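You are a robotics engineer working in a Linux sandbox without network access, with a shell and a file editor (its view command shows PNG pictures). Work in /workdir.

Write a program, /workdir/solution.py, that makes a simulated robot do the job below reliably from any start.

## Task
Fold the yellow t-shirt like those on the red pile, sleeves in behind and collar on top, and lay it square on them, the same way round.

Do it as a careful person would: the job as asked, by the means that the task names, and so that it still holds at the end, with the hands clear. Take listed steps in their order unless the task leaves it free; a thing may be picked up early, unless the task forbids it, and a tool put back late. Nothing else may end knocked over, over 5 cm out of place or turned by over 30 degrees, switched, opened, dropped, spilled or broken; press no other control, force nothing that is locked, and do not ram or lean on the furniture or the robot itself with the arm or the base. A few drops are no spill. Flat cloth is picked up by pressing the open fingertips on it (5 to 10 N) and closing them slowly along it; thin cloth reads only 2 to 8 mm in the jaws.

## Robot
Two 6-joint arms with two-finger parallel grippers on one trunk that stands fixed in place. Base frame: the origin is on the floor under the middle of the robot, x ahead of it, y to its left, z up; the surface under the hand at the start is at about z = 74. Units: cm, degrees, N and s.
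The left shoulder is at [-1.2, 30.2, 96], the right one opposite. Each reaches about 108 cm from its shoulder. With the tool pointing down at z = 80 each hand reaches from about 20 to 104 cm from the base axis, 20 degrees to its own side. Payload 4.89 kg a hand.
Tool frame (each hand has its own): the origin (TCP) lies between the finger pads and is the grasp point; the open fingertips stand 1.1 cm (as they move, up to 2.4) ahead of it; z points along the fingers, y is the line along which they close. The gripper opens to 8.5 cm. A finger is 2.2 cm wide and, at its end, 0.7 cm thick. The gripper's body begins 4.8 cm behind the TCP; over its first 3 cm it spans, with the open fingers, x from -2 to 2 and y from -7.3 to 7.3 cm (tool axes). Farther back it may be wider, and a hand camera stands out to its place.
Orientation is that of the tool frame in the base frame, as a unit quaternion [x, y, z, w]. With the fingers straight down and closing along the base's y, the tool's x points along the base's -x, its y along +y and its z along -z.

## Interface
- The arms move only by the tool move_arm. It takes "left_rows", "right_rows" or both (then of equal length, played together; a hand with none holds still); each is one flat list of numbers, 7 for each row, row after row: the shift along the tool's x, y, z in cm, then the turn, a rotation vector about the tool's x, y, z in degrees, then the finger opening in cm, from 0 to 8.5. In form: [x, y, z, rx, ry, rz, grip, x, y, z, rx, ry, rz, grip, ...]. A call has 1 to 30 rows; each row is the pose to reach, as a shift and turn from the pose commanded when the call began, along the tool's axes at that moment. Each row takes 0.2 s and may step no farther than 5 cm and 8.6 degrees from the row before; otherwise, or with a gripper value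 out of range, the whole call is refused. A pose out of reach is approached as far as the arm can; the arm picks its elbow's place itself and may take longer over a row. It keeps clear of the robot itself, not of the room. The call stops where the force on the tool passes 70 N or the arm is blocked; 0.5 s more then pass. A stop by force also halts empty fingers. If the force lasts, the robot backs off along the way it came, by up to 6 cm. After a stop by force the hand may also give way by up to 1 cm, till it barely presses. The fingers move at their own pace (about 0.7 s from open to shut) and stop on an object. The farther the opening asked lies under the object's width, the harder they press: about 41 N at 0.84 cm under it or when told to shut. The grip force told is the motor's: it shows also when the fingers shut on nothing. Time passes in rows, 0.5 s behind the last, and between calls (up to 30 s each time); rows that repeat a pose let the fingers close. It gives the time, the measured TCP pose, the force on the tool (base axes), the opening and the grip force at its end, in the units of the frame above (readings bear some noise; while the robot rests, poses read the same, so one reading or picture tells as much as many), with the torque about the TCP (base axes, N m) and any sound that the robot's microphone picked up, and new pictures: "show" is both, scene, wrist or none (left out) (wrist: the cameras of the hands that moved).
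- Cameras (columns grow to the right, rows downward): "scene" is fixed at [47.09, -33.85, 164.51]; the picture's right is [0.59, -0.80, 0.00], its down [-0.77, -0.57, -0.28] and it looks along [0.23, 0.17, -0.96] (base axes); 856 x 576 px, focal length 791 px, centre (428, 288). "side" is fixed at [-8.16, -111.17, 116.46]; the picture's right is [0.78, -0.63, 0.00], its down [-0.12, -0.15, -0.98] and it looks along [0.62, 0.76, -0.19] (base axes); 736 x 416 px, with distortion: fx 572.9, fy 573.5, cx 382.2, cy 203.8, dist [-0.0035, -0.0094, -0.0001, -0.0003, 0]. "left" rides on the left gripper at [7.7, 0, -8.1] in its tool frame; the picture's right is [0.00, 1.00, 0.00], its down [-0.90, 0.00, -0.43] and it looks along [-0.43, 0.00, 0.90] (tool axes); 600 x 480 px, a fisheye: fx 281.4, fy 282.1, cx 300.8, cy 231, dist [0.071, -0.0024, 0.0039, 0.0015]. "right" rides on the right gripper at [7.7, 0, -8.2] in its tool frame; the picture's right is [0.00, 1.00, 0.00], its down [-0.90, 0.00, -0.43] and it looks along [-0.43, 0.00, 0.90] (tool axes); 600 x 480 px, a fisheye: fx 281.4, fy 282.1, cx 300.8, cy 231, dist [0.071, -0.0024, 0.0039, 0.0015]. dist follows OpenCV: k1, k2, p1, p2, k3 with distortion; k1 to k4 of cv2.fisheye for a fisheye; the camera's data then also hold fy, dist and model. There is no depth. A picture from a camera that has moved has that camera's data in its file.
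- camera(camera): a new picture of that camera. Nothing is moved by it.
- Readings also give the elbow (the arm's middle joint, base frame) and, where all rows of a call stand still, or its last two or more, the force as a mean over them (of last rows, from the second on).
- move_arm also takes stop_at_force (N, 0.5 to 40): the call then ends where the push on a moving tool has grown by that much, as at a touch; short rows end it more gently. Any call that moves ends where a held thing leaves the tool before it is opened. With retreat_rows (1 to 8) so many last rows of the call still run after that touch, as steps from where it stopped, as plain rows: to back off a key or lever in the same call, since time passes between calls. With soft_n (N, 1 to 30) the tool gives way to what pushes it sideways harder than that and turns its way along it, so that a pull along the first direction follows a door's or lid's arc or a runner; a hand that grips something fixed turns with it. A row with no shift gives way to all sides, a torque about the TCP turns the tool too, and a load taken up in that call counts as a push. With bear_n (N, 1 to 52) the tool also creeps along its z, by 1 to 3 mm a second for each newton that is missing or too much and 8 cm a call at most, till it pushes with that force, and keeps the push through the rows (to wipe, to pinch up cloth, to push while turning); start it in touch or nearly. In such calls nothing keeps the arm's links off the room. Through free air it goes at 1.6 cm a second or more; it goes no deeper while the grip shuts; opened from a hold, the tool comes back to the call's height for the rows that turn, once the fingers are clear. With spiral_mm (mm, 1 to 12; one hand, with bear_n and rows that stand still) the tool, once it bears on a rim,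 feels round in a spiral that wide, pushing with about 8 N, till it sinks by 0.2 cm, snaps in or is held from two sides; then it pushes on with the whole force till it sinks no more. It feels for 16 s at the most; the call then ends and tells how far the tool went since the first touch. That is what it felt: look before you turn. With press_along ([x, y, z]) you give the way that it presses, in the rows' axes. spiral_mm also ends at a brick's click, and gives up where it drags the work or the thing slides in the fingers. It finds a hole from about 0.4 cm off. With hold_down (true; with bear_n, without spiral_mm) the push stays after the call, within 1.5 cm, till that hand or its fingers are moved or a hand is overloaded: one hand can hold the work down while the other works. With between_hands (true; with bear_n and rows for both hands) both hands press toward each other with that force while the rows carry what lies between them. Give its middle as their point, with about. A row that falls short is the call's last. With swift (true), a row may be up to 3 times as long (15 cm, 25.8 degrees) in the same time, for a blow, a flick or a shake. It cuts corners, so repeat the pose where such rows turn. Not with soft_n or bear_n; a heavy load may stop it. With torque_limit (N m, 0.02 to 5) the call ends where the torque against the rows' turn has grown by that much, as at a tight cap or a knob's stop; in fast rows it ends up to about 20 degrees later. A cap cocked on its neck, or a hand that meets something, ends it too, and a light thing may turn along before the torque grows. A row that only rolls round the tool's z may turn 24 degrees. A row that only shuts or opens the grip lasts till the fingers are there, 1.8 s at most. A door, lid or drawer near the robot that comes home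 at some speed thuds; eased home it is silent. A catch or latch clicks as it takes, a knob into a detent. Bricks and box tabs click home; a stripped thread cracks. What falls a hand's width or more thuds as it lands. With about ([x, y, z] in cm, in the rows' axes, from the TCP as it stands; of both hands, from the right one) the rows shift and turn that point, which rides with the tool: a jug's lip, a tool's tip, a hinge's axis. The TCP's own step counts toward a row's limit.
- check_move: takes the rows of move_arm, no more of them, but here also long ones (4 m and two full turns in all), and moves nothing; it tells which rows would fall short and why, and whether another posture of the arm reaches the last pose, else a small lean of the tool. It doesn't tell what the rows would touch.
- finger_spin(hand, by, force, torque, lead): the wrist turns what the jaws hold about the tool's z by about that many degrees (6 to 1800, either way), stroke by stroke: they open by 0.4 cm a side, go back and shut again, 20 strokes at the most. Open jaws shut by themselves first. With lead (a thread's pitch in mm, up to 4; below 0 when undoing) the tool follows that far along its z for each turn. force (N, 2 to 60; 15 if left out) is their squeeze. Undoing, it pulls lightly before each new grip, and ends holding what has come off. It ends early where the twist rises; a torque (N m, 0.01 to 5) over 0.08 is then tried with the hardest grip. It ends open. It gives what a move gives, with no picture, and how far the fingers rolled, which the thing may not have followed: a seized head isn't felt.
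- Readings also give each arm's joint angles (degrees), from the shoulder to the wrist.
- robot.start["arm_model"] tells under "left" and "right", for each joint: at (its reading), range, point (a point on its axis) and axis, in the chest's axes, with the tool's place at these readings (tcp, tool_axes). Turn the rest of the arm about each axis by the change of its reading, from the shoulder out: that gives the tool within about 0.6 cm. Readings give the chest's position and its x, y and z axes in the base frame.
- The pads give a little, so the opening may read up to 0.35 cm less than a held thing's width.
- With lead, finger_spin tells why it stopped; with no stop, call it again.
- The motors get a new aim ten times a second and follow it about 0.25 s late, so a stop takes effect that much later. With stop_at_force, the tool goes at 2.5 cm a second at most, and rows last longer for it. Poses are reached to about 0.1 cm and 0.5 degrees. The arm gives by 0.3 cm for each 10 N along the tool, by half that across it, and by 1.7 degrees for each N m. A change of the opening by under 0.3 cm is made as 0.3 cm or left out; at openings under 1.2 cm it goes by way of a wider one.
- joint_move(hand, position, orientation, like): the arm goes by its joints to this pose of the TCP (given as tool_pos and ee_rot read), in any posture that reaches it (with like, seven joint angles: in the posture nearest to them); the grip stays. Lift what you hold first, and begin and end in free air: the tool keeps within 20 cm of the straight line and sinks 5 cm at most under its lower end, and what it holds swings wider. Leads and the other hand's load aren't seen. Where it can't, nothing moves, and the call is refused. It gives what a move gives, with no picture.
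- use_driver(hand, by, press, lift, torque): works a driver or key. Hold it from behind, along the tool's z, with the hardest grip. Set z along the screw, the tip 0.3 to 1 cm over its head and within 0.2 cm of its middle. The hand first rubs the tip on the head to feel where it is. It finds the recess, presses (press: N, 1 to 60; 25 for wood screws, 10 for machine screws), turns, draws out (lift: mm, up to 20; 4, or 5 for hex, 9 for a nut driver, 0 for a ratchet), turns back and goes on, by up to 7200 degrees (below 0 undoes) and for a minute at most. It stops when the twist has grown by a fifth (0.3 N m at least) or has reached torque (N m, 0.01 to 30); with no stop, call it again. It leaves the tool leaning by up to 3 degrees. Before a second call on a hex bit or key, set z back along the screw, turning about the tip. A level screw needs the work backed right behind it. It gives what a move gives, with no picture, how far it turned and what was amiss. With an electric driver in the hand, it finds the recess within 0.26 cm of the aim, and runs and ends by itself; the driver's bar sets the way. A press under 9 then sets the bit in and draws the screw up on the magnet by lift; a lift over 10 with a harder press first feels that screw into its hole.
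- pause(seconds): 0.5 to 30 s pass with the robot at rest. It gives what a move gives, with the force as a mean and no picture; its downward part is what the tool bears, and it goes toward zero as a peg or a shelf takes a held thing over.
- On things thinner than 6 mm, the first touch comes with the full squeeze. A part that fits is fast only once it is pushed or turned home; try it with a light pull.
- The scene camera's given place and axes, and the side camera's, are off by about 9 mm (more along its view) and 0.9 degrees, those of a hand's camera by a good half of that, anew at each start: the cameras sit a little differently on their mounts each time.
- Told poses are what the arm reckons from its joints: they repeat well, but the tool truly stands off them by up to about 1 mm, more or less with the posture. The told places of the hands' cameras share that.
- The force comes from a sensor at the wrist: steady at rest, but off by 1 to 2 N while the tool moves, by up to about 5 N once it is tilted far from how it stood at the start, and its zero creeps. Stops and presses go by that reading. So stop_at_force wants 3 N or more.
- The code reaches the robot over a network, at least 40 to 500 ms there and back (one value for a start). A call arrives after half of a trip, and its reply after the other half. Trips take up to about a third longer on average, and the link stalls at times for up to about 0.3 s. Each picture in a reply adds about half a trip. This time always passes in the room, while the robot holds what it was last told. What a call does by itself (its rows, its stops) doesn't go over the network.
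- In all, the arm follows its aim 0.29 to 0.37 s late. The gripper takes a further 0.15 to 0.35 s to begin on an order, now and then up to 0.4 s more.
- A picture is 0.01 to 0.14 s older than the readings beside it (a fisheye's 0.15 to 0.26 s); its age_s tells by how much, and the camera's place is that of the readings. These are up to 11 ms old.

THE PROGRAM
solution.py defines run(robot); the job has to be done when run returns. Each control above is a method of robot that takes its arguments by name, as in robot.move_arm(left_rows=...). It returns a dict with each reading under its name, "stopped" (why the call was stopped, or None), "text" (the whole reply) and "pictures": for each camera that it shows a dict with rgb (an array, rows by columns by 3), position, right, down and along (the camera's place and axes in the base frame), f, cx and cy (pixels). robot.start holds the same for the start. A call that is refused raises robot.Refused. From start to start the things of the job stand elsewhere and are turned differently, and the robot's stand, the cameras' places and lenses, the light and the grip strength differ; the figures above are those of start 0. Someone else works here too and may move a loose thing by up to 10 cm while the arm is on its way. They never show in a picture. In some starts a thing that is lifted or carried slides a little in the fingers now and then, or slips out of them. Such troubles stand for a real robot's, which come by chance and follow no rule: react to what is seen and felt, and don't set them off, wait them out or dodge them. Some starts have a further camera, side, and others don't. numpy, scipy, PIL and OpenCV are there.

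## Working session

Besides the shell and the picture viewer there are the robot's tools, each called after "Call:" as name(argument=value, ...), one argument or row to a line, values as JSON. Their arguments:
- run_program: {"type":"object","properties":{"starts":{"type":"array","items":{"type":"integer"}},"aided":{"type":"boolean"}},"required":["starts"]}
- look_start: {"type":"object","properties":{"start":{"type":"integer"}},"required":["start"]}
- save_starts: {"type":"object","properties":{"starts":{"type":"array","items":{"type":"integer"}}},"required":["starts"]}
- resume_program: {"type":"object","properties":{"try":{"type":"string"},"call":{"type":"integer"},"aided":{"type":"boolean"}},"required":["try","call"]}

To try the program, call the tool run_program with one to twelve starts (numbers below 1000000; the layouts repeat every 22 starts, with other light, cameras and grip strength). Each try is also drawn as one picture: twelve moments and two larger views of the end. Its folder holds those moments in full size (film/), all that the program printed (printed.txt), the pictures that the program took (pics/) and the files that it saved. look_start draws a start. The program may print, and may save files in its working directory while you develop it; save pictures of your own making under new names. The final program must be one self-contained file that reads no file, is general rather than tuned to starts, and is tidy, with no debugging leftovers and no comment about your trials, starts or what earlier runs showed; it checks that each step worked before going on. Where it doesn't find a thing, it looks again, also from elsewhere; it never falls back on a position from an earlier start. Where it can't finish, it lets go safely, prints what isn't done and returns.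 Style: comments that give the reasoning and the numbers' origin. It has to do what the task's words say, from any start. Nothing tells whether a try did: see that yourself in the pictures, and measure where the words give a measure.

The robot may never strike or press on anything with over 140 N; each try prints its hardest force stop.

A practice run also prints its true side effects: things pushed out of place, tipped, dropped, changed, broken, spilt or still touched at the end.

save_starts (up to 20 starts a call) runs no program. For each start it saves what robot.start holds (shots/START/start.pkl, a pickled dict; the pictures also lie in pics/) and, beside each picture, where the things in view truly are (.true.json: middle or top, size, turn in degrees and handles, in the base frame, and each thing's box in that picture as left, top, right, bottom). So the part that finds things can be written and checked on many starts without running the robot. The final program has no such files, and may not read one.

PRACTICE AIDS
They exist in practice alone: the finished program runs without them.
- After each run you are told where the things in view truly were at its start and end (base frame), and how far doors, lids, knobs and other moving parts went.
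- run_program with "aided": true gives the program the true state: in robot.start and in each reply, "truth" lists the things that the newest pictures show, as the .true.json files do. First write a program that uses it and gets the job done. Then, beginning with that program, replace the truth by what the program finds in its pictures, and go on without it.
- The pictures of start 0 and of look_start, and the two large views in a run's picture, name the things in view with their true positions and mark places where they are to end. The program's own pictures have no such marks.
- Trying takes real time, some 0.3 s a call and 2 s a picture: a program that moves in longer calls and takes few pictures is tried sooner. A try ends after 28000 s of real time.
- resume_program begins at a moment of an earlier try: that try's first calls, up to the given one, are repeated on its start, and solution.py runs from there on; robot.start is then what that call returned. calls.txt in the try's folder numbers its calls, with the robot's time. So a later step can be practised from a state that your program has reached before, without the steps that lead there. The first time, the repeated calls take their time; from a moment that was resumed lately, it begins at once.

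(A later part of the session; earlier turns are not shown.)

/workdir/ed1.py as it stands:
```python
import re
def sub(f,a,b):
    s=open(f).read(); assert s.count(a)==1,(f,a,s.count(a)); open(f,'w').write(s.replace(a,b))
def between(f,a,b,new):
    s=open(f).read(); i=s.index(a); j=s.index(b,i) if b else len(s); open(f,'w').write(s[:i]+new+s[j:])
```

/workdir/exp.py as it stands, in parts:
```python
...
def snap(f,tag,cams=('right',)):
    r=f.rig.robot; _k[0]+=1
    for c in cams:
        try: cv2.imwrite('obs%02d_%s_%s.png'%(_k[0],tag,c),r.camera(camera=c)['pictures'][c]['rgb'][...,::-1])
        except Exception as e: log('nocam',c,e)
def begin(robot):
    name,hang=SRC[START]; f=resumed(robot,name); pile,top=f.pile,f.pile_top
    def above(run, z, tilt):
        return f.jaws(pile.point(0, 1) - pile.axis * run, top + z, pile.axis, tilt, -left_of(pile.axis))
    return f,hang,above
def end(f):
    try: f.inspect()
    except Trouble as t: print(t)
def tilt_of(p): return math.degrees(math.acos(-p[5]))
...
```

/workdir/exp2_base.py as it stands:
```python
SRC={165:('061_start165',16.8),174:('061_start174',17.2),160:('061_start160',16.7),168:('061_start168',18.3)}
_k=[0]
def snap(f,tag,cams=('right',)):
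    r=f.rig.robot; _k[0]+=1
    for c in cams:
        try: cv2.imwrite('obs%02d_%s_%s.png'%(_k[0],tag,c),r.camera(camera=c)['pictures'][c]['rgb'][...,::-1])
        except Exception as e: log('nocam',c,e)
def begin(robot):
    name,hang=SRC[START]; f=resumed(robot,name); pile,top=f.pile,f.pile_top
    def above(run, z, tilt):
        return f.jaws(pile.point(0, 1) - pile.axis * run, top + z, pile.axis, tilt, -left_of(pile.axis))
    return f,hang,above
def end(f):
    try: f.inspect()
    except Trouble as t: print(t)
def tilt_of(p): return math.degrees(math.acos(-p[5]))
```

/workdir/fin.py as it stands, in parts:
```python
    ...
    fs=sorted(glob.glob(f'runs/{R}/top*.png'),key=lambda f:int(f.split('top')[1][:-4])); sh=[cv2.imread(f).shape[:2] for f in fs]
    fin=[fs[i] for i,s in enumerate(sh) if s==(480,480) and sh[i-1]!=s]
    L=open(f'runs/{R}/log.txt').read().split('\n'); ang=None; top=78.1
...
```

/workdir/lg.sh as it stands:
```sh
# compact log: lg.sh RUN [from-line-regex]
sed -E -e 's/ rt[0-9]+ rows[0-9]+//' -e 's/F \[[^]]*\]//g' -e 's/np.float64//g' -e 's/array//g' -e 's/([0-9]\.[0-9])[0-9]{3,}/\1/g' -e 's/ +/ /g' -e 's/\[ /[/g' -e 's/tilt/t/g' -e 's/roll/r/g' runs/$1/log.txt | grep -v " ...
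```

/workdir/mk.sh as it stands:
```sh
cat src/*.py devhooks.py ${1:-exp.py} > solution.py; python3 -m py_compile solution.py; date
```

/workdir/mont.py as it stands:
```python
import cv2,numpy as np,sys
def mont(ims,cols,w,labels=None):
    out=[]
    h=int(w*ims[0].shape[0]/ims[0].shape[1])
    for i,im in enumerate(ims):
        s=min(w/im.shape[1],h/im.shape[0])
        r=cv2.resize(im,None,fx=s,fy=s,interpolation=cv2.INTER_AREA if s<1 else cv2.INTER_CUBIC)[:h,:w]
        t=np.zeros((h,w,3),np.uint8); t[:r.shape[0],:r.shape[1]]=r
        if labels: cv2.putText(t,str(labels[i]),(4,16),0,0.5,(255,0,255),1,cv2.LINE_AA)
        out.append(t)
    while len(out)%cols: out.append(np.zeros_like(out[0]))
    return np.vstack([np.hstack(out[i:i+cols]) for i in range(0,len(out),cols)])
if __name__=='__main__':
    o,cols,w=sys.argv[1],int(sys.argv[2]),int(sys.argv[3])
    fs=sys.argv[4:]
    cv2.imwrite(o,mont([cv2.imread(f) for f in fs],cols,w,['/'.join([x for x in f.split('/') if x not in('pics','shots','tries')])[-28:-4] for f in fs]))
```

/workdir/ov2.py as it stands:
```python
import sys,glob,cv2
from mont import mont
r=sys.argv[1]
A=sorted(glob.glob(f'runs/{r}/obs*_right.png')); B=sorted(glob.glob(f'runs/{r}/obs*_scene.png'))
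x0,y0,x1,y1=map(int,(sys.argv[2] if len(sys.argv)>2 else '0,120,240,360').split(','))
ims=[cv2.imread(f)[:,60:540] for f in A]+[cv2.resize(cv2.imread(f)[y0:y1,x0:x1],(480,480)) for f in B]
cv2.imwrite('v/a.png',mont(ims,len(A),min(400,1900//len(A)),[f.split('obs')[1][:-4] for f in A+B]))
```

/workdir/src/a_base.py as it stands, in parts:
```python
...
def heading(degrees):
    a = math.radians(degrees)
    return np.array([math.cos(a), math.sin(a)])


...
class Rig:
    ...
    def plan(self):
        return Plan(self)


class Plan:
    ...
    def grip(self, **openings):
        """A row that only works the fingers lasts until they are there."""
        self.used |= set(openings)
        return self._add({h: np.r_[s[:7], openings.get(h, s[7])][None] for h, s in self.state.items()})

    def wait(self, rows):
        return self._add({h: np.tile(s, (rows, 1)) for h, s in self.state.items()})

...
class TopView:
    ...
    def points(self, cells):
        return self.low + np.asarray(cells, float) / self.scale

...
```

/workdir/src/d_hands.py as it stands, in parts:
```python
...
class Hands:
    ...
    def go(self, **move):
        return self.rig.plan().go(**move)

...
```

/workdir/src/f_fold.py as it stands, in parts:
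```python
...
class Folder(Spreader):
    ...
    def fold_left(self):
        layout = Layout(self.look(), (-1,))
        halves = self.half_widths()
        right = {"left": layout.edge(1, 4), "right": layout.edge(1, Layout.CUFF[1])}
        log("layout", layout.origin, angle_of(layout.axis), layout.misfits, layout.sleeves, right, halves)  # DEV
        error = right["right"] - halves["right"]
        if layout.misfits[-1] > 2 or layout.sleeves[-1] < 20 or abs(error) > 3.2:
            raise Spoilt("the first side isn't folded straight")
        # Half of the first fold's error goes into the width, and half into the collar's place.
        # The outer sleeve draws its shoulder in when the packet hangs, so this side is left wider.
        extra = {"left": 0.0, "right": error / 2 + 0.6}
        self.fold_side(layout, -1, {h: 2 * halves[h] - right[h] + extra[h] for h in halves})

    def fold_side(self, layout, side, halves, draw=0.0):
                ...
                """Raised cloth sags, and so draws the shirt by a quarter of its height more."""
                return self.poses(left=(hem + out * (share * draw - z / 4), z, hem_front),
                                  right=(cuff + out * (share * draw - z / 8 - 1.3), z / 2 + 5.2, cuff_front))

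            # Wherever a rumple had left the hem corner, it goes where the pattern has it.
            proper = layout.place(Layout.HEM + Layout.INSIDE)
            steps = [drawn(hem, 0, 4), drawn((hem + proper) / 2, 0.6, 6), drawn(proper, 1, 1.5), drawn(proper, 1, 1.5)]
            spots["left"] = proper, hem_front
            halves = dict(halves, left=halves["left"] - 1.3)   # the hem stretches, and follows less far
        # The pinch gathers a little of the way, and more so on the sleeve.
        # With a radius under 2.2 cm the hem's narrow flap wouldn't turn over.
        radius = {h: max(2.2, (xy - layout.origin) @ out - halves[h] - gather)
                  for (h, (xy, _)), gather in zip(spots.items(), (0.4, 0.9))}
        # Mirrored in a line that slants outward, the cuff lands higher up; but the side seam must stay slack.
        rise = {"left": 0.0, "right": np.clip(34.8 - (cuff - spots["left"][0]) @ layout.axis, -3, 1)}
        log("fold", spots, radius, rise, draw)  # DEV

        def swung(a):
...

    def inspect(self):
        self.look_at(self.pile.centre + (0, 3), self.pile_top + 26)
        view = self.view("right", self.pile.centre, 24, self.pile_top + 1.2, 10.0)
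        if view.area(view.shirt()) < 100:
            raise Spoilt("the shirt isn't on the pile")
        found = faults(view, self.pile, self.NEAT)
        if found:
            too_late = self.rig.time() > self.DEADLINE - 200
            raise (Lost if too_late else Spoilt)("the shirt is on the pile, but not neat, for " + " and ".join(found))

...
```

Call:
resume_program(
  try="061_start165",
  call=49,
)

```text
start 165: the program ran to its end; ended at 223 s after 16 calls; force stops 0; side effects: none; picture: runs/064_start165/film.png
truly, at the start (base frame, cm): yellow t-shirt middle [77.2, -36.7, 76.6], its own corners (two of the hem, then the upper outer ends) [[72.1, -33.6, 74.6], [77.5, -32.9, 74.2], [75.1, -39.4, 74.1], [88.9, -28.0, 74.7]], the middle of its top edge [82.7, -37.7, 74.2], 20% lying open; folded red t-shirt middle [41.6, -69.4, 77.1], turned -160.0 degrees; folded red t-shirt middle [41.5, -70.3, 75.0], turned -162.0 degrees
truly, at the end (base frame, cm): yellow t-shirt middle [38.2, -59.9, 78.5], its own corners (two of the hem, then the upper outer ends) [[45.0, -69.2, 80.8], [43.0, -70.6, 78.4], [42.6, -58.2, 80.2], [36.8, -62.4, 80.3]], the middle of its top edge [42.7, -70.3, 79.5], 23% lying open; folded red t-shirt middle [41.5, -69.3, 77.1], turned -160.0 degrees; folded red t-shirt middle [41.5, -70.2, 75.0], turned -162.0 degrees
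final [-1.8 -2.3  5.4 -9. ] -4.0 -3.6 {'its size': 4.0, 'its extent': -1.9, 'its edges': 9.0, 'its place': 8.1, 'a part that sticks out': 1.6, 'its corners': 1.7, 'creases': 0.0, 'a hidden front': 38.5, 'its collar': 1.2}
the shirt is on the pile, but not neat, for its size and its edges and its place and a hidden front
```

```bash
cd /workdir; python3 ov2.py 064_start165; sh lg.sh 064_start165
```

```text
t208.8 l [30.1 -48. 34. ] t0 r-16 w8.52 r [75.6 15.8 5.5] t33 r-113 w0.68 
t212.3 l [30.1 -48. 34. ] t0 r-16 w8.52 r [75.4 15.6 5.3] t30 r-114 w8.48 
t214.1 l [30.1 -48. 34. ] t0 r-16 w8.52 r [74.3 12.9 5.5] t23 r-114 w8.48 
t215.8 l [30.1 -48. 34. ] t0 r-16 w8.52 r [72.8 9.8 6.4] t16 r-116 w8.48 
t217.8 l [30.1 -48. 34. ] t0 r-16 w8.52 r [72.4 8.9 15.7] t14 r-116 w8.52 
t222.6 l [30.1 -48. 34. ] t0 r-16 w8.52 r [78.2 25. 29.6] t0 r8 w8.52 
final [-1.8 -2.3 5.4 -9. ] -3.9 -3.6 2.8 1.25
```

View /workdir/v/a.png

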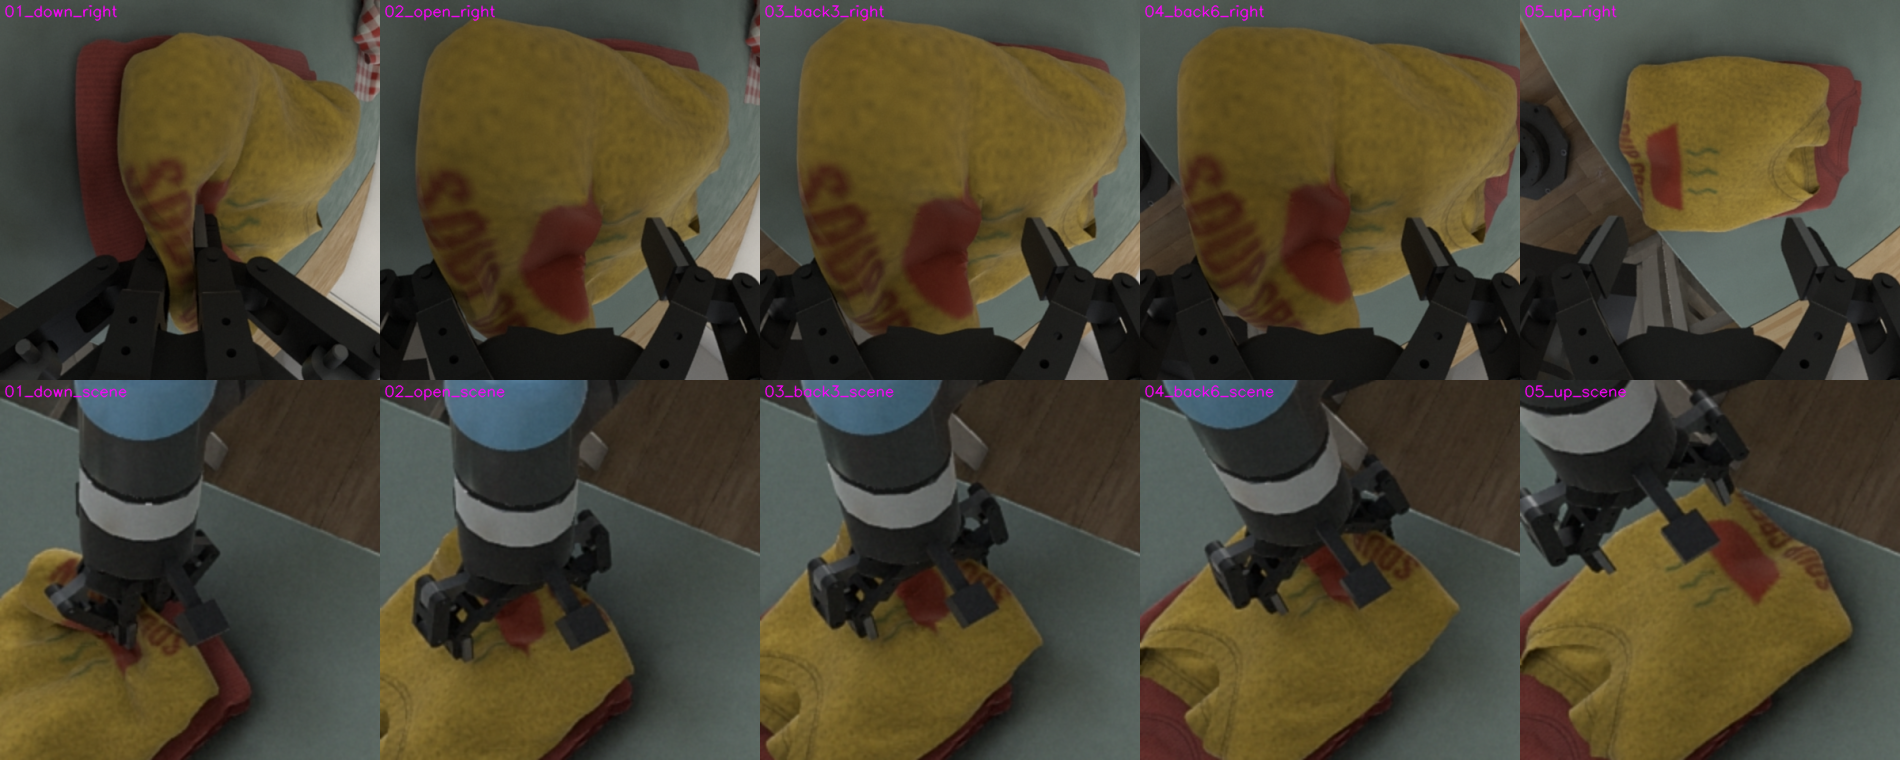

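```bash
cd /workdir && ls runs/064_start165 | grep obs; python3 - <<'E'
import cv2,numpy as np
def g(f): 
    im=cv2.imread(f).astype(np.float32); return np.clip(255*(im/255)**0.65*1.15,0,255).astype(np.uint8)
a=[cv2.resize(g(f)[160:480,60:420],None,fx=1.75,fy=1.75,interpolation=cv2.INTER_CUBIC) for f in ('runs/064_start165/obs01_down_right.png','runs/064_start165/obs04_back6_right.png','runs/063_start165/obs03_back4_right.png')]
b=[cv2.resize(g(f)[160:320,20:200],None,fx=3.5,fy=3.5,interpolation=cv2.INTER_CUBIC) for f in ('runs/064_start165/obs01_down_scene.png','runs/064_start165/obs04_back6_scene.png','runs/063_start165/obs03_back4_scene.png')]
cv2.imwrite('v/a.png',np.vstack([np.hstack(a),np.hstack(b)]))
E
```

```text
obs01_down_right.png
obs01_down_scene.png
obs02_open_right.png
obs02_open_scene.png
obs03_back3_right.png
obs03_back3_scene.png
obs04_back6_right.png
obs04_back6_scene.png
obs05_up_right.png
obs05_up_scene.png
```

View /workdir/v/a.png

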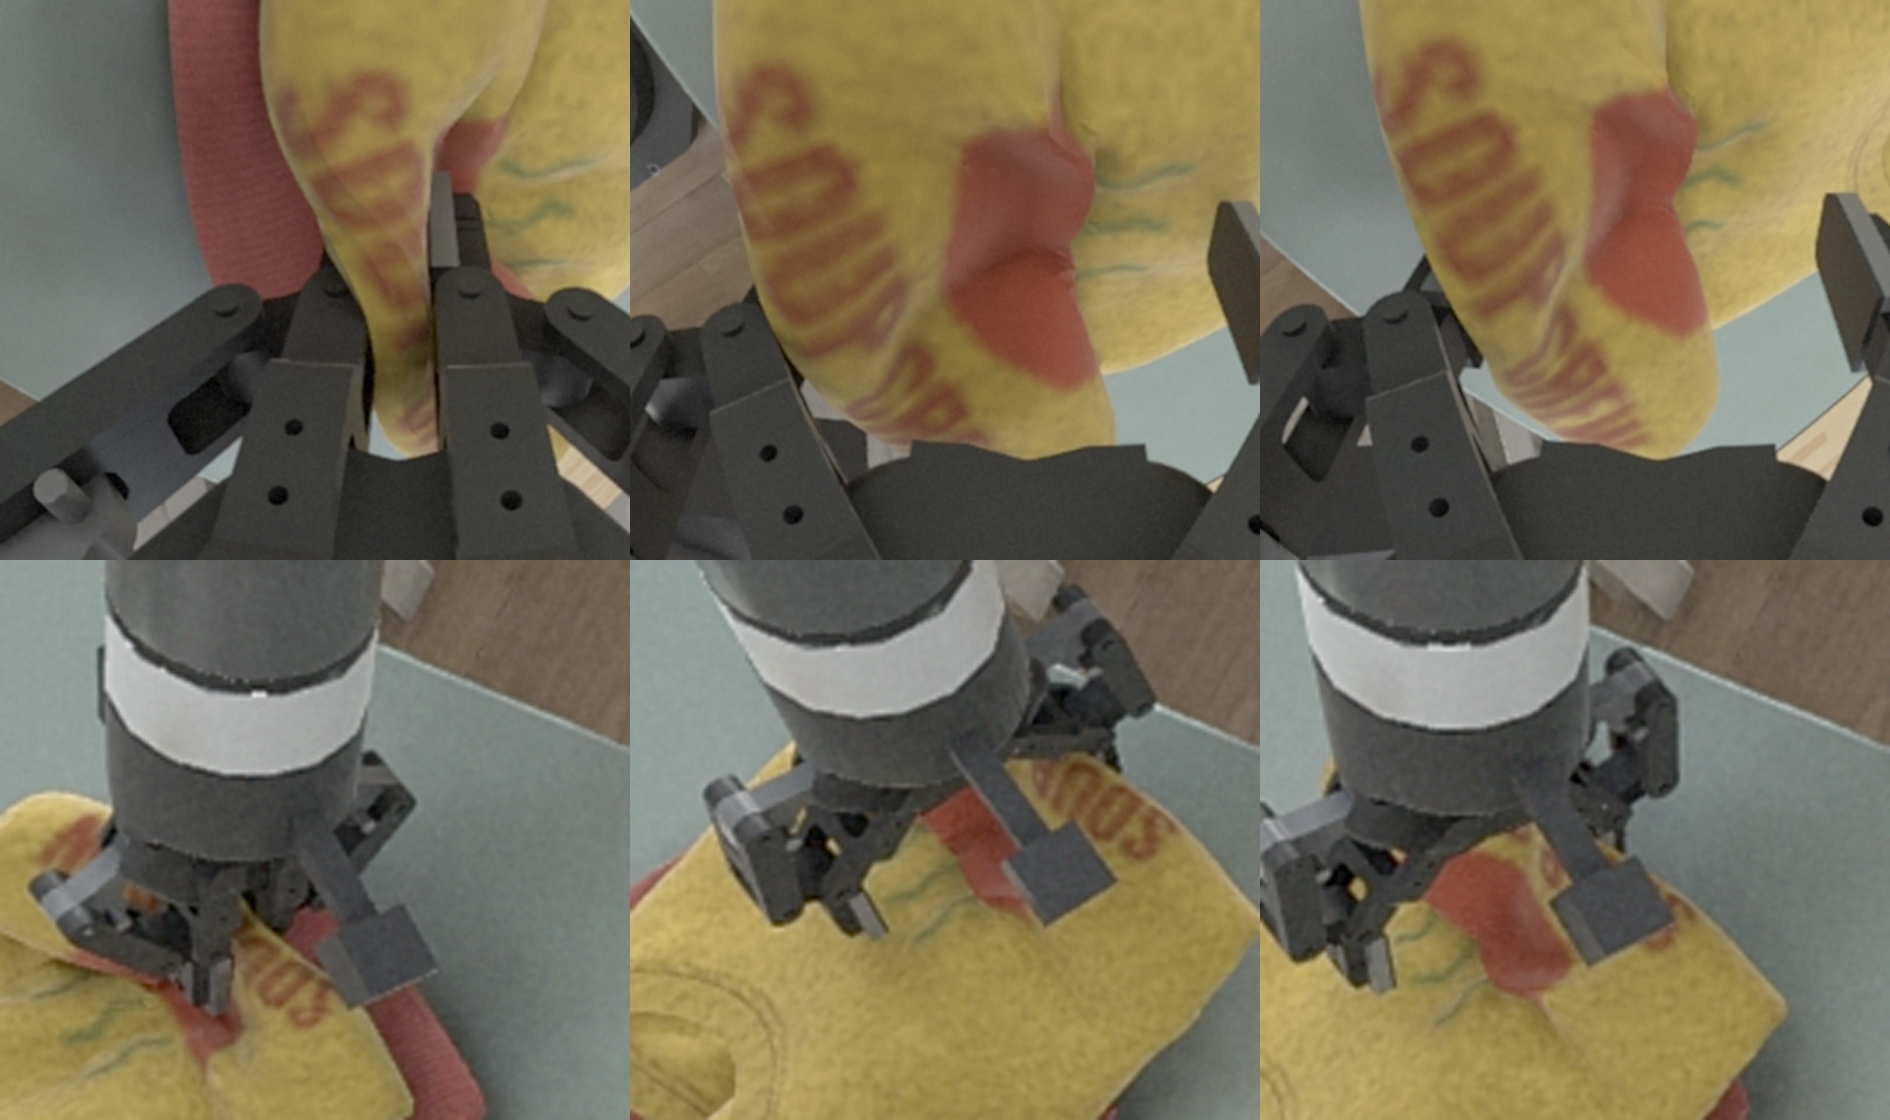

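```bash
cd /workdir && cat > exp2.py <<'E'
def run(robot):
    f,hang,above=begin(robot); C=('right','scene')
    arc = ((-0.09, 0.97, 0), (0.15, 0.9, 15), (0.38, 0.78, 35), (0.62, 0.6, 48), (0.85, 0.36, 50))
    path = [above(run * hang, z * hang, tilt) for run, z, tilt in arc] + [above(hang + 0.7, 3.0, 50)]
    f.run(f.go(right=path, speed=14, ease=2)); snap(f,'down',C)
    tilt=tilt_of(path[-1])
    f.run(f.rig.plan().grip(right=4.0)); snap(f,'open',C)
    for s in (3,6,10):
        run, z = (hang + 0.7, 3.0) + s * heading(90 - 22)
        f.run(f.go(right=above(run,z,tilt),speed=15)); snap(f,'back%d'%s,C)
    end(f)
E
cat exp2_base.py exp2.py > exp.py; sh mk.sh exp.py
```

```text
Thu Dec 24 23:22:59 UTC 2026
```

Call:
resume_program(
  try="061_start165",
  call=49,
)

```text
start 165: the program ran to its end; ended at 221 s after 16 calls; force stops 0; side effects: none; picture: runs/065_start165/film.png
truly, at the start (base frame, cm): yellow t-shirt middle [77.2, -36.7, 76.6], its own corners (two of the hem, then the upper outer ends) [[72.1, -33.6, 74.6], [77.5, -32.9, 74.2], [75.1, -39.4, 74.1], [88.9, -28.0, 74.7]], the middle of its top edge [82.7, -37.7, 74.2], 20% lying open; folded red t-shirt middle [41.6, -69.4, 77.1], turned -160.0 degrees; folded red t-shirt middle [41.5, -70.3, 75.0], turned -162.0 degrees
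truly, at the end (base frame, cm): yellow t-shirt middle [40.6, -68.5, 80.0], its own corners (two of the hem, then the upper outer ends) [[46.3, -79.0, 80.5], [44.0, -78.5, 78.4], [44.7, -67.9, 80.4], [39.3, -71.4, 80.6]], the middle of its top edge [44.0, -79.8, 79.7], 23% lying open; folded red t-shirt middle [41.6, -69.4, 77.1], turned -160.0 degrees; folded red t-shirt middle [41.5, -70.3, 75.0], turned -162.0 degrees
final [-1.6 -0.4  0.2  0.1] -2.0 0.3 {'its size': 2.0, 'its extent': 1.2, 'its edges': 1.6, 'its place': 1.2, 'a part that sticks out': 1.1, 'its corners': 2.2, 'creases': 0.6, 'a hidden front': 4.3, 'its collar': 2.0}
```

```bash
cd /workdir; python3 ov2.py 065_start165; sh lg.sh 065_start165
```

```text
t208.8 l [30.1 -48. 34. ] t0 r-16 w8.52 r [75.9 16.4 6.7] t34 r-113 w0.64 
t210.8 l [30.1 -48. 34. ] t0 r-16 w8.52 r [75.9 16.5 6.7] t34 r-113 w4.04 
t212.4 l [30.1 -48. 34. ] t0 r-16 w8.52 r [75.4 15.4 9.5] t31 r-113 w4.04 
t214.2 l [30.1 -48. 34. ] t0 r-16 w8.52 r [74.9 14.4 12.3] t27 r-114 w4.04 
t215.8 l [30.1 -48. 34. ] t0 r-16 w8.52 r [74.4 13.1 16. ] t26 r-115 w4.04 
t220.6 l [30.1 -48. 34. ] t0 r-16 w8.52 r [78.2 24.9 29.7] t0 r8 w8.52 
final [-1.6 -0.4 0.2 0.1] -1.9 0.2 -1.9 2.0
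```

View /workdir/v/a.png

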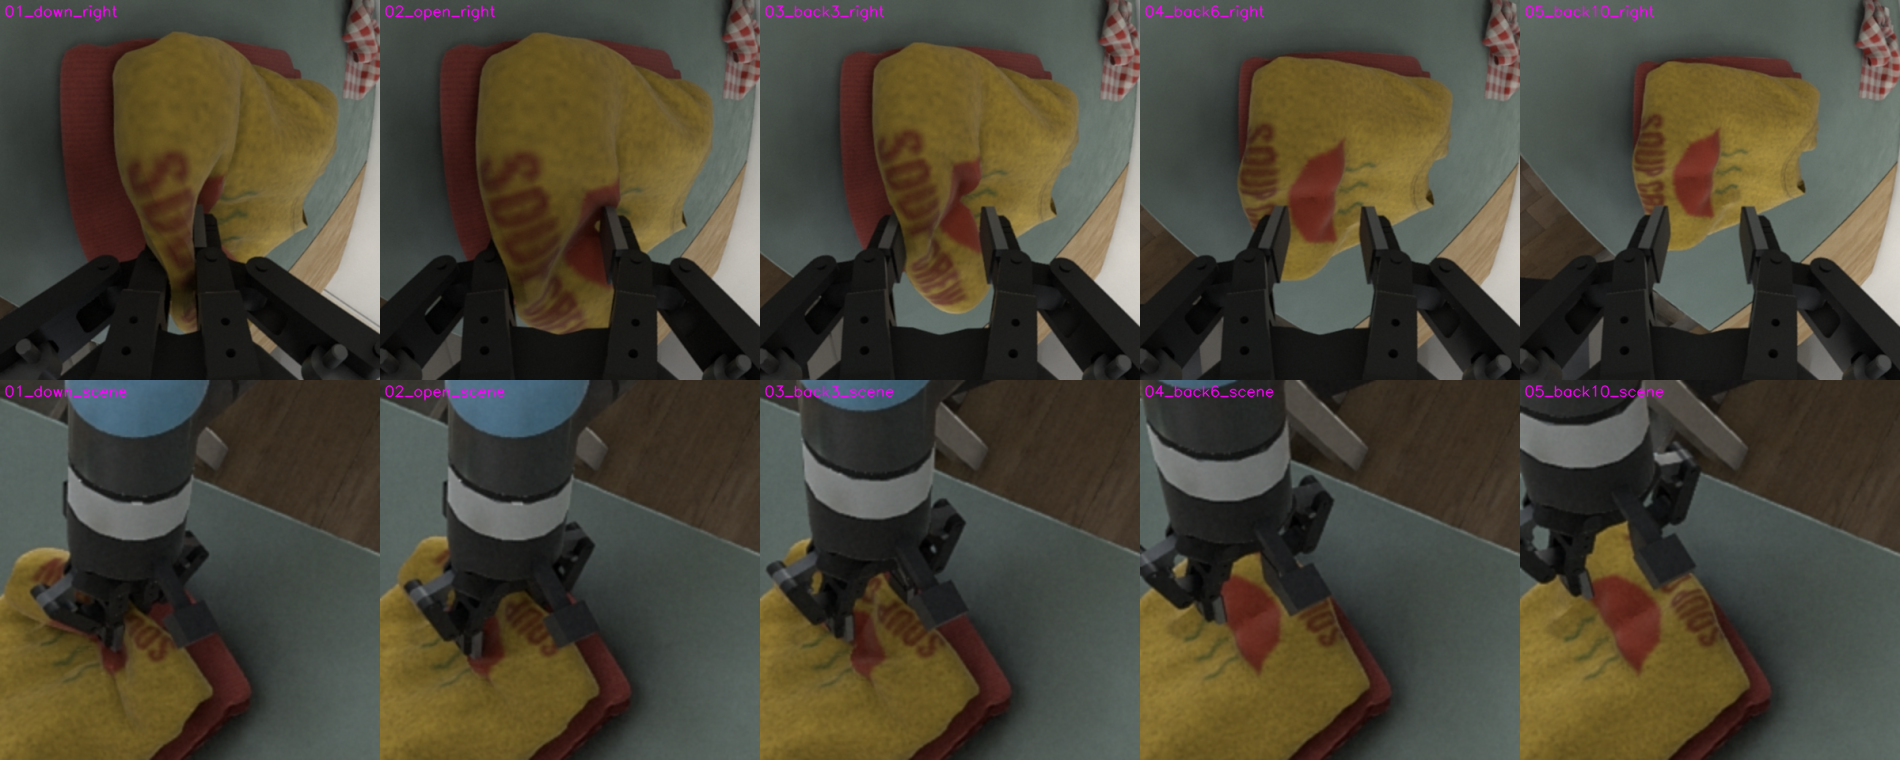

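```bash
cd /workdir && sed -i 's/fin=\[fs\[i\] for i,s in enumerate(sh) if s==(480,480) and sh\[i-1\]!=s\]/fin=[fs[i] for i,s in enumerate(sh) if s==(480,480) and (sh[i-1]!=s or i==0)]/' fin.py && python3 fin.py 062_start165 063_start165 065_start165
```

```text
062_start165 top 0.0 ext [19.05 24.8 ] fill 0.87 dW -1.8 dL 0.4 turn 0
063_start165 top 0.0 ext [19.   24.99] fill 0.86 dW -1.9 dL 0.5 turn 1
065_start165 top 0.0 ext [19.19 24.55] fill 0.86 dW -2.0 dL 0.3 turn -2
```

View /workdir/v/a.png

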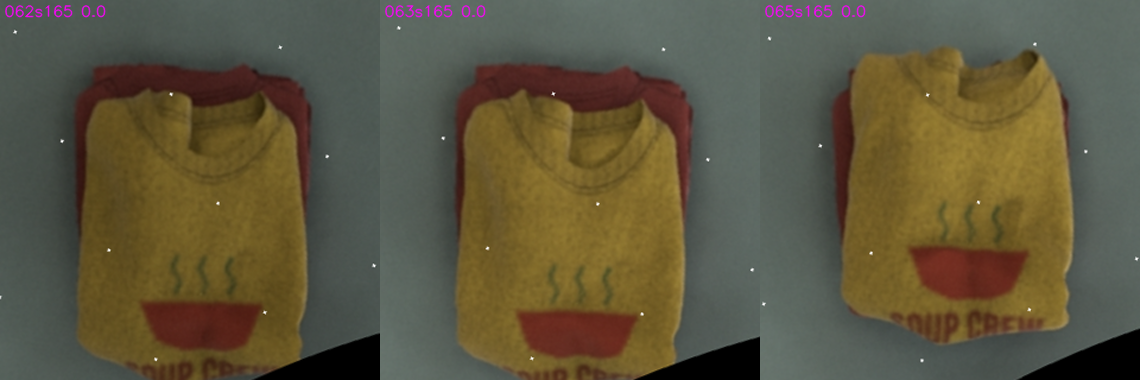

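```bash
cd /workdir && cat prof4.py | head -50; python3 prof4.py 053_start138 053_start143 053_start146 053_start151 061_start160 061_start165 061_start168 061_start174; for r in runs/053* runs/061*; do echo $r; sh lg.sh ${r#runs/} | grep -E "^(fold|layout.*left)"; done
```

```text
"""per side: aim and the edge that came of it, first pass only (views 11,12,14)"""
from dev import *
import sys,re
src=open('prof.py').read(); exec(src[src.index('def mask_of'):src.index('np.set_printoptions')])
def arr(s): return [np.array([float(x) for x in m.replace(',',' ').split()]) for m in re.findall(r'\[([^\[\]]*)\]',s)]
np.set_printoptions(precision=1,sign=' ',linewidth=220)
for R in sys.argv[1:]:
    fs=sorted(glob.glob(f'runs/{R}/top*.png'),key=lambda f:int(f.split('top')[1][:-4])); sh=[cv2.imread(f).shape[:2] for f in fs]
    # the strip's view is saved twice in a row
    ims=[cv2.imread(f) for f in fs]
    strips=[fs[i] for i in range(len(fs)-1) if sh[i]==sh[i+1]==(360,520) and (abs(ims[i].astype(int)-ims[i+1]).max(2)>0).mean()<0.02 and (abs(ims[i].astype(int)-ims[i+1]).max(2)>0).any()]
    L=open(f'runs/{R}/log.txt').read().split('\n'); folds=[]
    for n,l in enumerate(L):
        if l.startswith('layout'): lay=(arr(l)[0],heading(float(l.split(']')[1].split()[0])))
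        if l.startswith('fold'):
            t=next(x for x in L[n:] if re.match(r't\d',x)); a=arr(t); b=arr(l)
            rr=[float(x) for x in re.findall(r"(?:float64\(|': )(-?[\d.]+)",l)]
            folds.append(dict(lay=lay,hem0=b[0],cuff0=b[2],hem1=a[0][:2],cuff1=a[2][:2],r=rr,draw=float(l.split()[-1])))
        if l.startswith('strip') and strips:
            ring=ring_of(mask_of(strips.pop(0)),5)+(-4,-8); o,ax=folds[-1]['lay']; loc=(ring-o)@sides_of(ax); E=[]
            for side,f in ((1,folds[-2]),(-1,folds[-1])):
                to=lambda p,l=(o,ax):(p[:2]-l[0])@sides_of(l[1])*(side,1)
                e=np.array([(side*loc[abs(loc[:,1]-y)<0.6,0]).max() for y in (43.5,40,35,29,23,12,3)]); E.append(e)
                c0,h0=to(f['cuff0'],f['lay']),to(f['hem0'],f['lay'])
                print(R[:3]+R[9:].rjust(4),'R' if side>0 else 'L','cuff',c0,'>',to(f['cuff1']),'hem',h0,'>',to(f['hem1']),'mid %.1f %.1f'%((c0[0]+to(f['cuff1'])[0])/2,(h0[0]+to(f['hem1'])[0])/2),'edge',e)
            print(' '*60,'sum',E[0]+E[1])
053 138 R cuff [ 25.7  35.8] > [-2.6 37.2] hem [ 14.8   1.7] > [ 2.5  2.2] mid 11.5 8.7 edge [ 10.2  10.2   9.7   9.6   9.4   8.1   7.8]
053 138 L cuff [ 24.5  34.9] > [-1.4 35.9] hem [ 14.8   1. ] > [ 5.5  1. ] mid 11.5 10.2 edge [ 11.7  11.9  11.7  11.    9.7   8.2   8.3]
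                                                             sum [ 21.9  22.1  21.3  20.5  19.1  16.3  16.1]
053 143 R cuff [ 25.5  34.9] > [-3.3 35.4] hem [ 14.8   1.7] > [ 3.1  1.5] mid 11.1 8.9 edge [ 8.9  9.2  9.3  9.3  9.4  9.   8.9]
053 143 L cuff [ 24.3  34.5] > [-0.2 35.5] hem [ 14.5   1.3] > [ 4.   1.2] mid 12.0 9.3 edge [ 11.5  11.8  11.8  11.3  10.5   8.1   7.6]
                                                             sum [ 20.4  21.   21.   20.6  19.9  17.2  16.5]
053 146 R cuff [ 20.7  35.7] > [  2.7  36.4] hem [ 14.8   1.7] > [ 2.2  1.5] mid 11.7 8.5 edge [ 7.6  8.4  8.2  7.9  7.9  7.8  7.4]
053 146 L cuff [ 23.9  36.2] > [  1.5  36.2] hem [ 14.4   1.5] > [ 6.5  1.5] mid 12.7 10.4 edge [  9.2   9.7  10.2  10.8  10.9  10.6   9.8]
                                                             sum [ 16.8  18.   18.4  18.6  18.8  18.4  17.3]
053 151 R cuff [ 25.8  34.7] > [-3.9 35.4] hem [ 14.8   1.6] > [ 3.1  1.5] mid 10.9 8.9 edge [ 9.7  9.6  9.4  9.2  9.4  9.5  9.2]
053 151 L cuff [ 24.5  34.9] > [-0.9 35.9] hem [ 14.3   1.4] > [ 3.6  1.4] mid 11.8 9.0 edge [ 11.8  11.9  11.7  11.4  11.   10.1   9.3]
                                                             sum [ 21.5  21.5  21.2  20.6  20.5  19.5  18.5]
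061 160 R cuff [ 25.3  35.9] > [-2.5 37.4] hem [ 14.9   1.7] > [ 2.4  2.5] mid 11.4 8.7 edge [ 10.3  10.1   9.8   9.3   8.7   8.6   8. ]
061 160 L cuff [ 24.6  35.3] > [-3.5 36.3] hem [ 14.2   1.4] > [ 5.8  1.3] mid 10.6 10.0 edge [ 10.1  10.3  10.2  10.2  10.1  10.1   9.9]
                                                             sum [ 20.4  20.4  20.   19.5  18.8  18.6  17.9]
061 165 R cuff [ 25.4  35.3] > [-3.2 36.9] hem [ 14.8   1.7] > [ 2.9  2.3] mid 11.1 8.8 edge [ 10.5  10.1  10.    9.4   9.4   8.5   8.2]
061 165 L cuff [ 24.6  35.1] > [-3.5 36.1] hem [ 15.3   1.6] > [ 4.2  1.6] mid 10.6 9.8 edge [ 9.7  9.7  9.6  9.2  9.4  9.5  9.6]
                                                             sum [ 20.2  19.8  19.6  18.6  18.8  18.   17.8]
061 168 R cuff [ 26.1  37.4] > [-5.6 36.4] hem [ 14.9   1.7] > [ 4.1  2.4] mid 10.2 9.5 edge [  7.1   7.7   7.7   8.4   8.8   9.5  10.3]
061 168 L cuff [ 26.1  34.2] > [-2.2 35.2] hem [ 13.9   1.6] > [ 2.1  1.5] mid 12.0 8.0 edge [ 10.5  10.7  10.9  11.   10.8   9.7   8.3]
                                                             sum [ 17.6  18.4  18.6  19.4  19.7  19.2  18.6]
061 174 R cuff [ 26.2  35.6] > [-4.9 37.2] hem [ 14.8   1.7] > [-0.1  2.2] mid 10.6 7.4 edge [ 9.1  8.9  8.8  8.4  8.7  8.4  6.6]
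061 174 L cuff [ 24.9  35.7] > [-2.5 36.7] hem [ 13.7   2.8] > [ 8.2  2.7] mid 11.2 10.9 edge [ 10.8  10.8  10.9  10.8  11.   10.6  11.3]
                                                             sum [ 19.9  19.7  19.7  19.3  19.7  19.1  17.9]
runs/053_start138
fold {'left': (([40.4, 3.7]), ([0.1, 1. ])), 'right': (([53.8, 36.9]), ([0.1, 1. ]))} {'left': (6.5), 'right': (14.5)} {'left': 0.0, 'right': (0.6)} 8.0
layout [32.6 1.9] 85.4 {-1: (0.4)} {-1: (25.8)} {'left': (8.4), 'right': (10.6)} {'left': (9.1), 'right': (10.2)}
fold {'left': (([17.9, 4.1]), ([-0.3, 1. ])), 'right': (([11. , 38.6]), ([0.1, 1. ]))} {'left': (4.6), 'right': (12.9)} {'left': 0.0, 'right': (0.9)} 0.0
runs/053_start143
fold {'left': (([41.1, 3.6]), ([0.1, 1. ])), 'right': (([53.7, 36.1]), ([0.1, 1. ]))} {'left': (6.5), 'right': (14.2)} {'left': 0.0, 'right': (1.0)} 8.0
layout [33. 2.6] 84.0 {-1: (0.4)} {-1: (25.7)} {'left': (9.5), 'right': (9.8)} {'left': (9.1), 'right': (10.2)}
fold {'left': (([18.7, 5.4]), ([-0.1, 1. ])), 'right': (([12.4, 39.4]), ([0.1, 1. ]))} {'left': (5.3), 'right': (12.2)} {'left': 0.0, 'right': (1.0)} 0.0
runs/053_start146
fold {'left': (([46.5, 4.2]), ([-0., 1.])), 'right': (([52.1, 38.3]), ([-1., -0.]))} {'left': (6.5), 'right': (9.5)} {'left': 0.0, 'right': (0.7)} 3.1
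layout [34.3 2.4] 91.4 {-1: (0.5)} {-1: (25.3)} {'left': (8.2), 'right': (8.2)} {'left': (9.1), 'right': (10.2)}
fold {'left': (([19.9, 3.5]), ([-0., 1.])), 'right': (([9.5, 38. ]), ([-0.7, 0.7]))} {'left': (4.0), 'right': (11.2)} {'left': 0.0, 'right': (-0.0)} 0.0
runs/053_start151
fold {'left': (([43.8, 1.1]), ([0.1, 1. ])), 'right': (([58.5, 32.7]), ([0.1, 1. ]))} {'left': (6.5), 'right': (14.5)} {'left': 0.0, 'right': (1.0)} 8.0
layout [35.6 0.6] 80.1 {-1: (0.5)} {-1: (25.9)} {'left': (9.7), 'right': (10.2)} {'left': (9.1), 'right': (10.2)}
fold {'left': (([21.7, 4.4]), ([0.2, 1. ])), 'right': (([17.4, 39.2]), ([-0., 1.]))} {'left': (5.3), 'right': (12.6)} {'left': 0.0, 'right': (1.0)} 0.0
runs/061_start160
fold {'left': (([42.7, 5. ]), ([0., 1.])), 'right': (([53.6, 39.1]), ([0., 1.]))} {'left': (6.6), 'right': (14.7)} {'left': 0.0, 'right': (0.5)} 8.0
layout [35.2 2.5] 90.7 {-1: (0.3)} {-1: (25.9)} {'left': (8.6), 'right': (10.8)} {'left': (9.0), 'right': (9.6)}
fold {'left': (([21. , 3.7]), ([-0., 1.])), 'right': (([10.2, 37.5]), ([-0., 1.]))} {'left': (4.2), 'right': (14.0)} {'left': 0.0, 'right': (0.8)} 0.0
runs/061_start165
fold {'left': (([43.3, 5.4]), ([0., 1.])), 'right': (([53.9, 39. ]), ([0., 1.]))} {'left': (6.5), 'right': (14.8)} {'left': 0.0, 'right': (1.0)} 8.0
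layout [35.4 3. ] 89.6 {-1: (0.4)} {-1: (26.0)} {'left': (8.9), 'right': (10.9)} {'left': (9.1), 'right': (9.7)}
fold {'left': (([20.1, 4.7]), ([0., 1.])), 'right': (([11. , 38.3]), ([0., 1.]))} {'left': (5.5), 'right': (14.0)} {'left': 0.0, 'right': (1.0)} 0.0
runs/061_start168
fold {'left': (([51.2, 8.1]), ([-0.1, 1. ])), 'right': (([57.4, 45. ]), ([-0.1, 1. ]))} {'left': (6.5), 'right': (15.4)} {'left': 0.0, 'right': (-0.8)} 3.9
layout [38.2 4.2] 92.4 {-1: (0.7)} {-1: (27.5)} {'left': (10.7), 'right': (8.3)} {'left': (9.1), 'right': (9.6)}
fold {'left': (([24.2, 5.2]), ([-0., 1.])), 'right': (([10.6, 37.2]), ([-0.5, 0.8]))} {'left': (5.9), 'right': (14.2)} {'left': 0.0, 'right': (1.0)} 0.0
runs/061_start174
fold {'left': (([43. , 4.9]), ([-0., 1.])), 'right': (([54.2, 38.8]), ([-0., 1.]))} {'left': (6.5), 'right': (15.5)} {'left': 0.0, 'right': (0.9)} 8.0
layout [38.3 2.6] 93.3 {-1: (0.6)} {-1: (26.4)} {'left': (7.8), 'right': (9.6)} {'left': (9.1), 'right': (9.7)}
fold {'left': (([24.5, 4.6]), ([-0.1, 1. ])), 'right': (([11.3, 36.8]), ([-0.1, 1. ]))} {'left': (2.7), 'right': (13.7)} {'left': 0.0, 'right': (1.0)} 0.0
```

```bash
cd /workdir && cat > e.py <<'E'
from ed1 import sub, between
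F='src/f_fold.py'; S='src/e_spread.py'; B='src/b_shapes.py'
between(F,'        path = [above(run * hang, z * hang, tilt)','    def inspect','''        # Set any lower than the packet is thick, the fingers get caught in it.
        end = np.array([hang + 0.7, 3.0])
        path = [above(run * hang, z * hang, tilt) for run, z, tilt in arc] + [above(*end, 50)]
        self.run(self.go(right=path, speed=14, ease=2))
        # The fold rests on the lower finger, and would follow it aside. So it is drawn out a little steeper than it points.
        tilt = math.degrees(math.acos(-path[-1][5]))
        self.run(self.rig.plan().grip(right=4.0).wait(1).go(right=above(*end + 11 * heading(101 - tilt), tilt), speed=15))

''')
sub(F,'error / 2 + 0.6}','error / 2 + 1.1}')
sub(F,'''            halves = dict(halves, left=halves["left"] - 1.3)   # the hem stretches, and follows less far
''','''            halves = {"left": halves["left"] - 1.3, "right": halves["right"] - 0.4}   # the cloth stretches, and follows less far
''')
E
python3 e.py && echo 'Hands.DEADLINE=560' > exp_twice.py && sh mk.sh exp_twice.py && sed -n '/def lay_on_pile/,/def inspect/p' src/f_fold.py && cat t15.py | head -20 && python3 t15.py 2>&1 | tail -12
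```

```text
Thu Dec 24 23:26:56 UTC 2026
    def lay_on_pile(self, hang):
        pile, top = self.pile, self.pile_top

        def above(run, z, tilt):
            """`run` is the way from the pile's collar end toward the robot."""
            return self.jaws(pile.point(0, 1) - pile.axis * run, top + z, pile.axis, tilt, -left_of(pile.axis))

        # The packet's lower end hangs 2.5 cm nearer the robot than the fingers.
        hover = above(-2.6, hang + 4, 0)
        halfway = self.pose("right", (self.tips("right")[:2] + hover[:2]) / 2, top + hang + 5)
        self.run(self.go(right=[halfway, hover], ease=6).wait(2), look=True)
        if self.follow_pile():
            self.run(self.go(right=above(-2.6, hang + 4, 0), ease=6).wait(1))
        # The collar touches down before the hand leans, or the shoulders would curl under. A nearly taut arc
        # then leaves no crease. Leaning by over 50 degrees would bring the knuckles down on the pile.
        arc = ((-0.09, 0.97, 0), (0.15, 0.9, 15), (0.38, 0.78, 35), (0.62, 0.6, 48), (0.85, 0.36, 50))
        # Set any lower than the packet is thick, the fingers get caught in it.
        end = np.array([hang + 0.7, 3.0])
        path = [above(run * hang, z * hang, tilt) for run, z, tilt in arc] + [above(*end, 50)]
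        self.run(self.go(right=path, speed=14, ease=2))
        # The fold rests on the lower finger, and would follow it aside. So it is drawn out a little steeper than it points.
        tilt = math.degrees(math.acos(-path[-1][5]))
        self.run(self.rig.plan().grip(right=4.0).wait(1).go(right=above(*end + 11 * heading(101 - tilt), tilt), speed=15))

    def inspect(self):
from fake import *
import time
r=Fake(1); f=Folder(r); r.rig=f.rig
z=pickle.load(open('runs/042_start67/state.pkl','rb')); f.rig.set_frame(z['o'],z['f']); f.pile_top=z['top']
f.pile=Box.__new__(Box); f.pile.__dict__.update(z['pile'])
def pic(run,n): f.rig.picture=lambda h: Picture(loadcam(f'runs/{run}/pics/{n:03d}_right.png'),z['o'],z['f'])
R='042_start67'
pic(R,45); t=time.process_time(); f.fold_right(); print('cpu',time.process_time()-t)
pic(R,51); f.fold_left()
pic(R,56); f.fold_half()
pic(R,66); f.measure_pile=lambda xy:None; f.stack()
pic(R,76); t=time.process_time()
try: f.inspect()
except Spoilt as e: print(e)
print('cpu',time.process_time()-t)
print(f.lowest_tip(f.look())); f.feel=lambda xy,z:print('feel',xy,z) or 5.; f.grab()
pic('045_start67',82); f.inspect()
   105.1 [ 36.  -34.   26.   -0.   -0.   -1.   -2.7] [70.79 22.1  34.08  0.    0.   -1.   -0.07]
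   107.0 [ 36.  -34.   26.   -0.   -0.   -1.   -2.7] [86.79 22.1  34.08  0.    0.   -1.   20.62]
None
   110.7 [ 36.  -34.   26.   -0.   -0.   -1.   -2.7] [ 35.    26.    50.     0.     0.    -1.   -34.16]
follow [52.4  27.94] [ 0.  -0.5]
   114.0 [ 36.  -34.   26.   -0.   -0.   -1.   -2.7] [78.4  22.8  34.    0.    0.   -1.    9.65]
feel [78.4 16.8] 5.800038410524474
   117.3 [ 36.  -34.   26.   -0.   -0.   -1.   -2.7] [78.4  16.8   4.62  0.    0.   -1.   11.18]
   120.0 [ 36.  -34.   26.   -0.   -0.   -1.   -2.7] [78.4  16.8  40.    0.    0.   -1.   11.18]
   121.7 [ 36.  -34.   26.   -0.   -0.   -1.   -2.7] [78.29 20.59 29.8   0.    0.   -1.   10.02]
final [-1.65 -0.18  1.44 -0.02] -1.8104524496281869 1.444783382890808 -2.8520879641236405 2.5
final [-1.65 -0.18  1.44 -0.02] -1.8 1.4 {'its size': 1.8, 'its extent': 2.1, 'its edges': 1.7, 'its place': 2.0, 'a part that sticks out': 0.7, 'its corners': 2.3, 'creases': 0.9, 'a hidden front': 5.7, 'its collar': 2.5}
```

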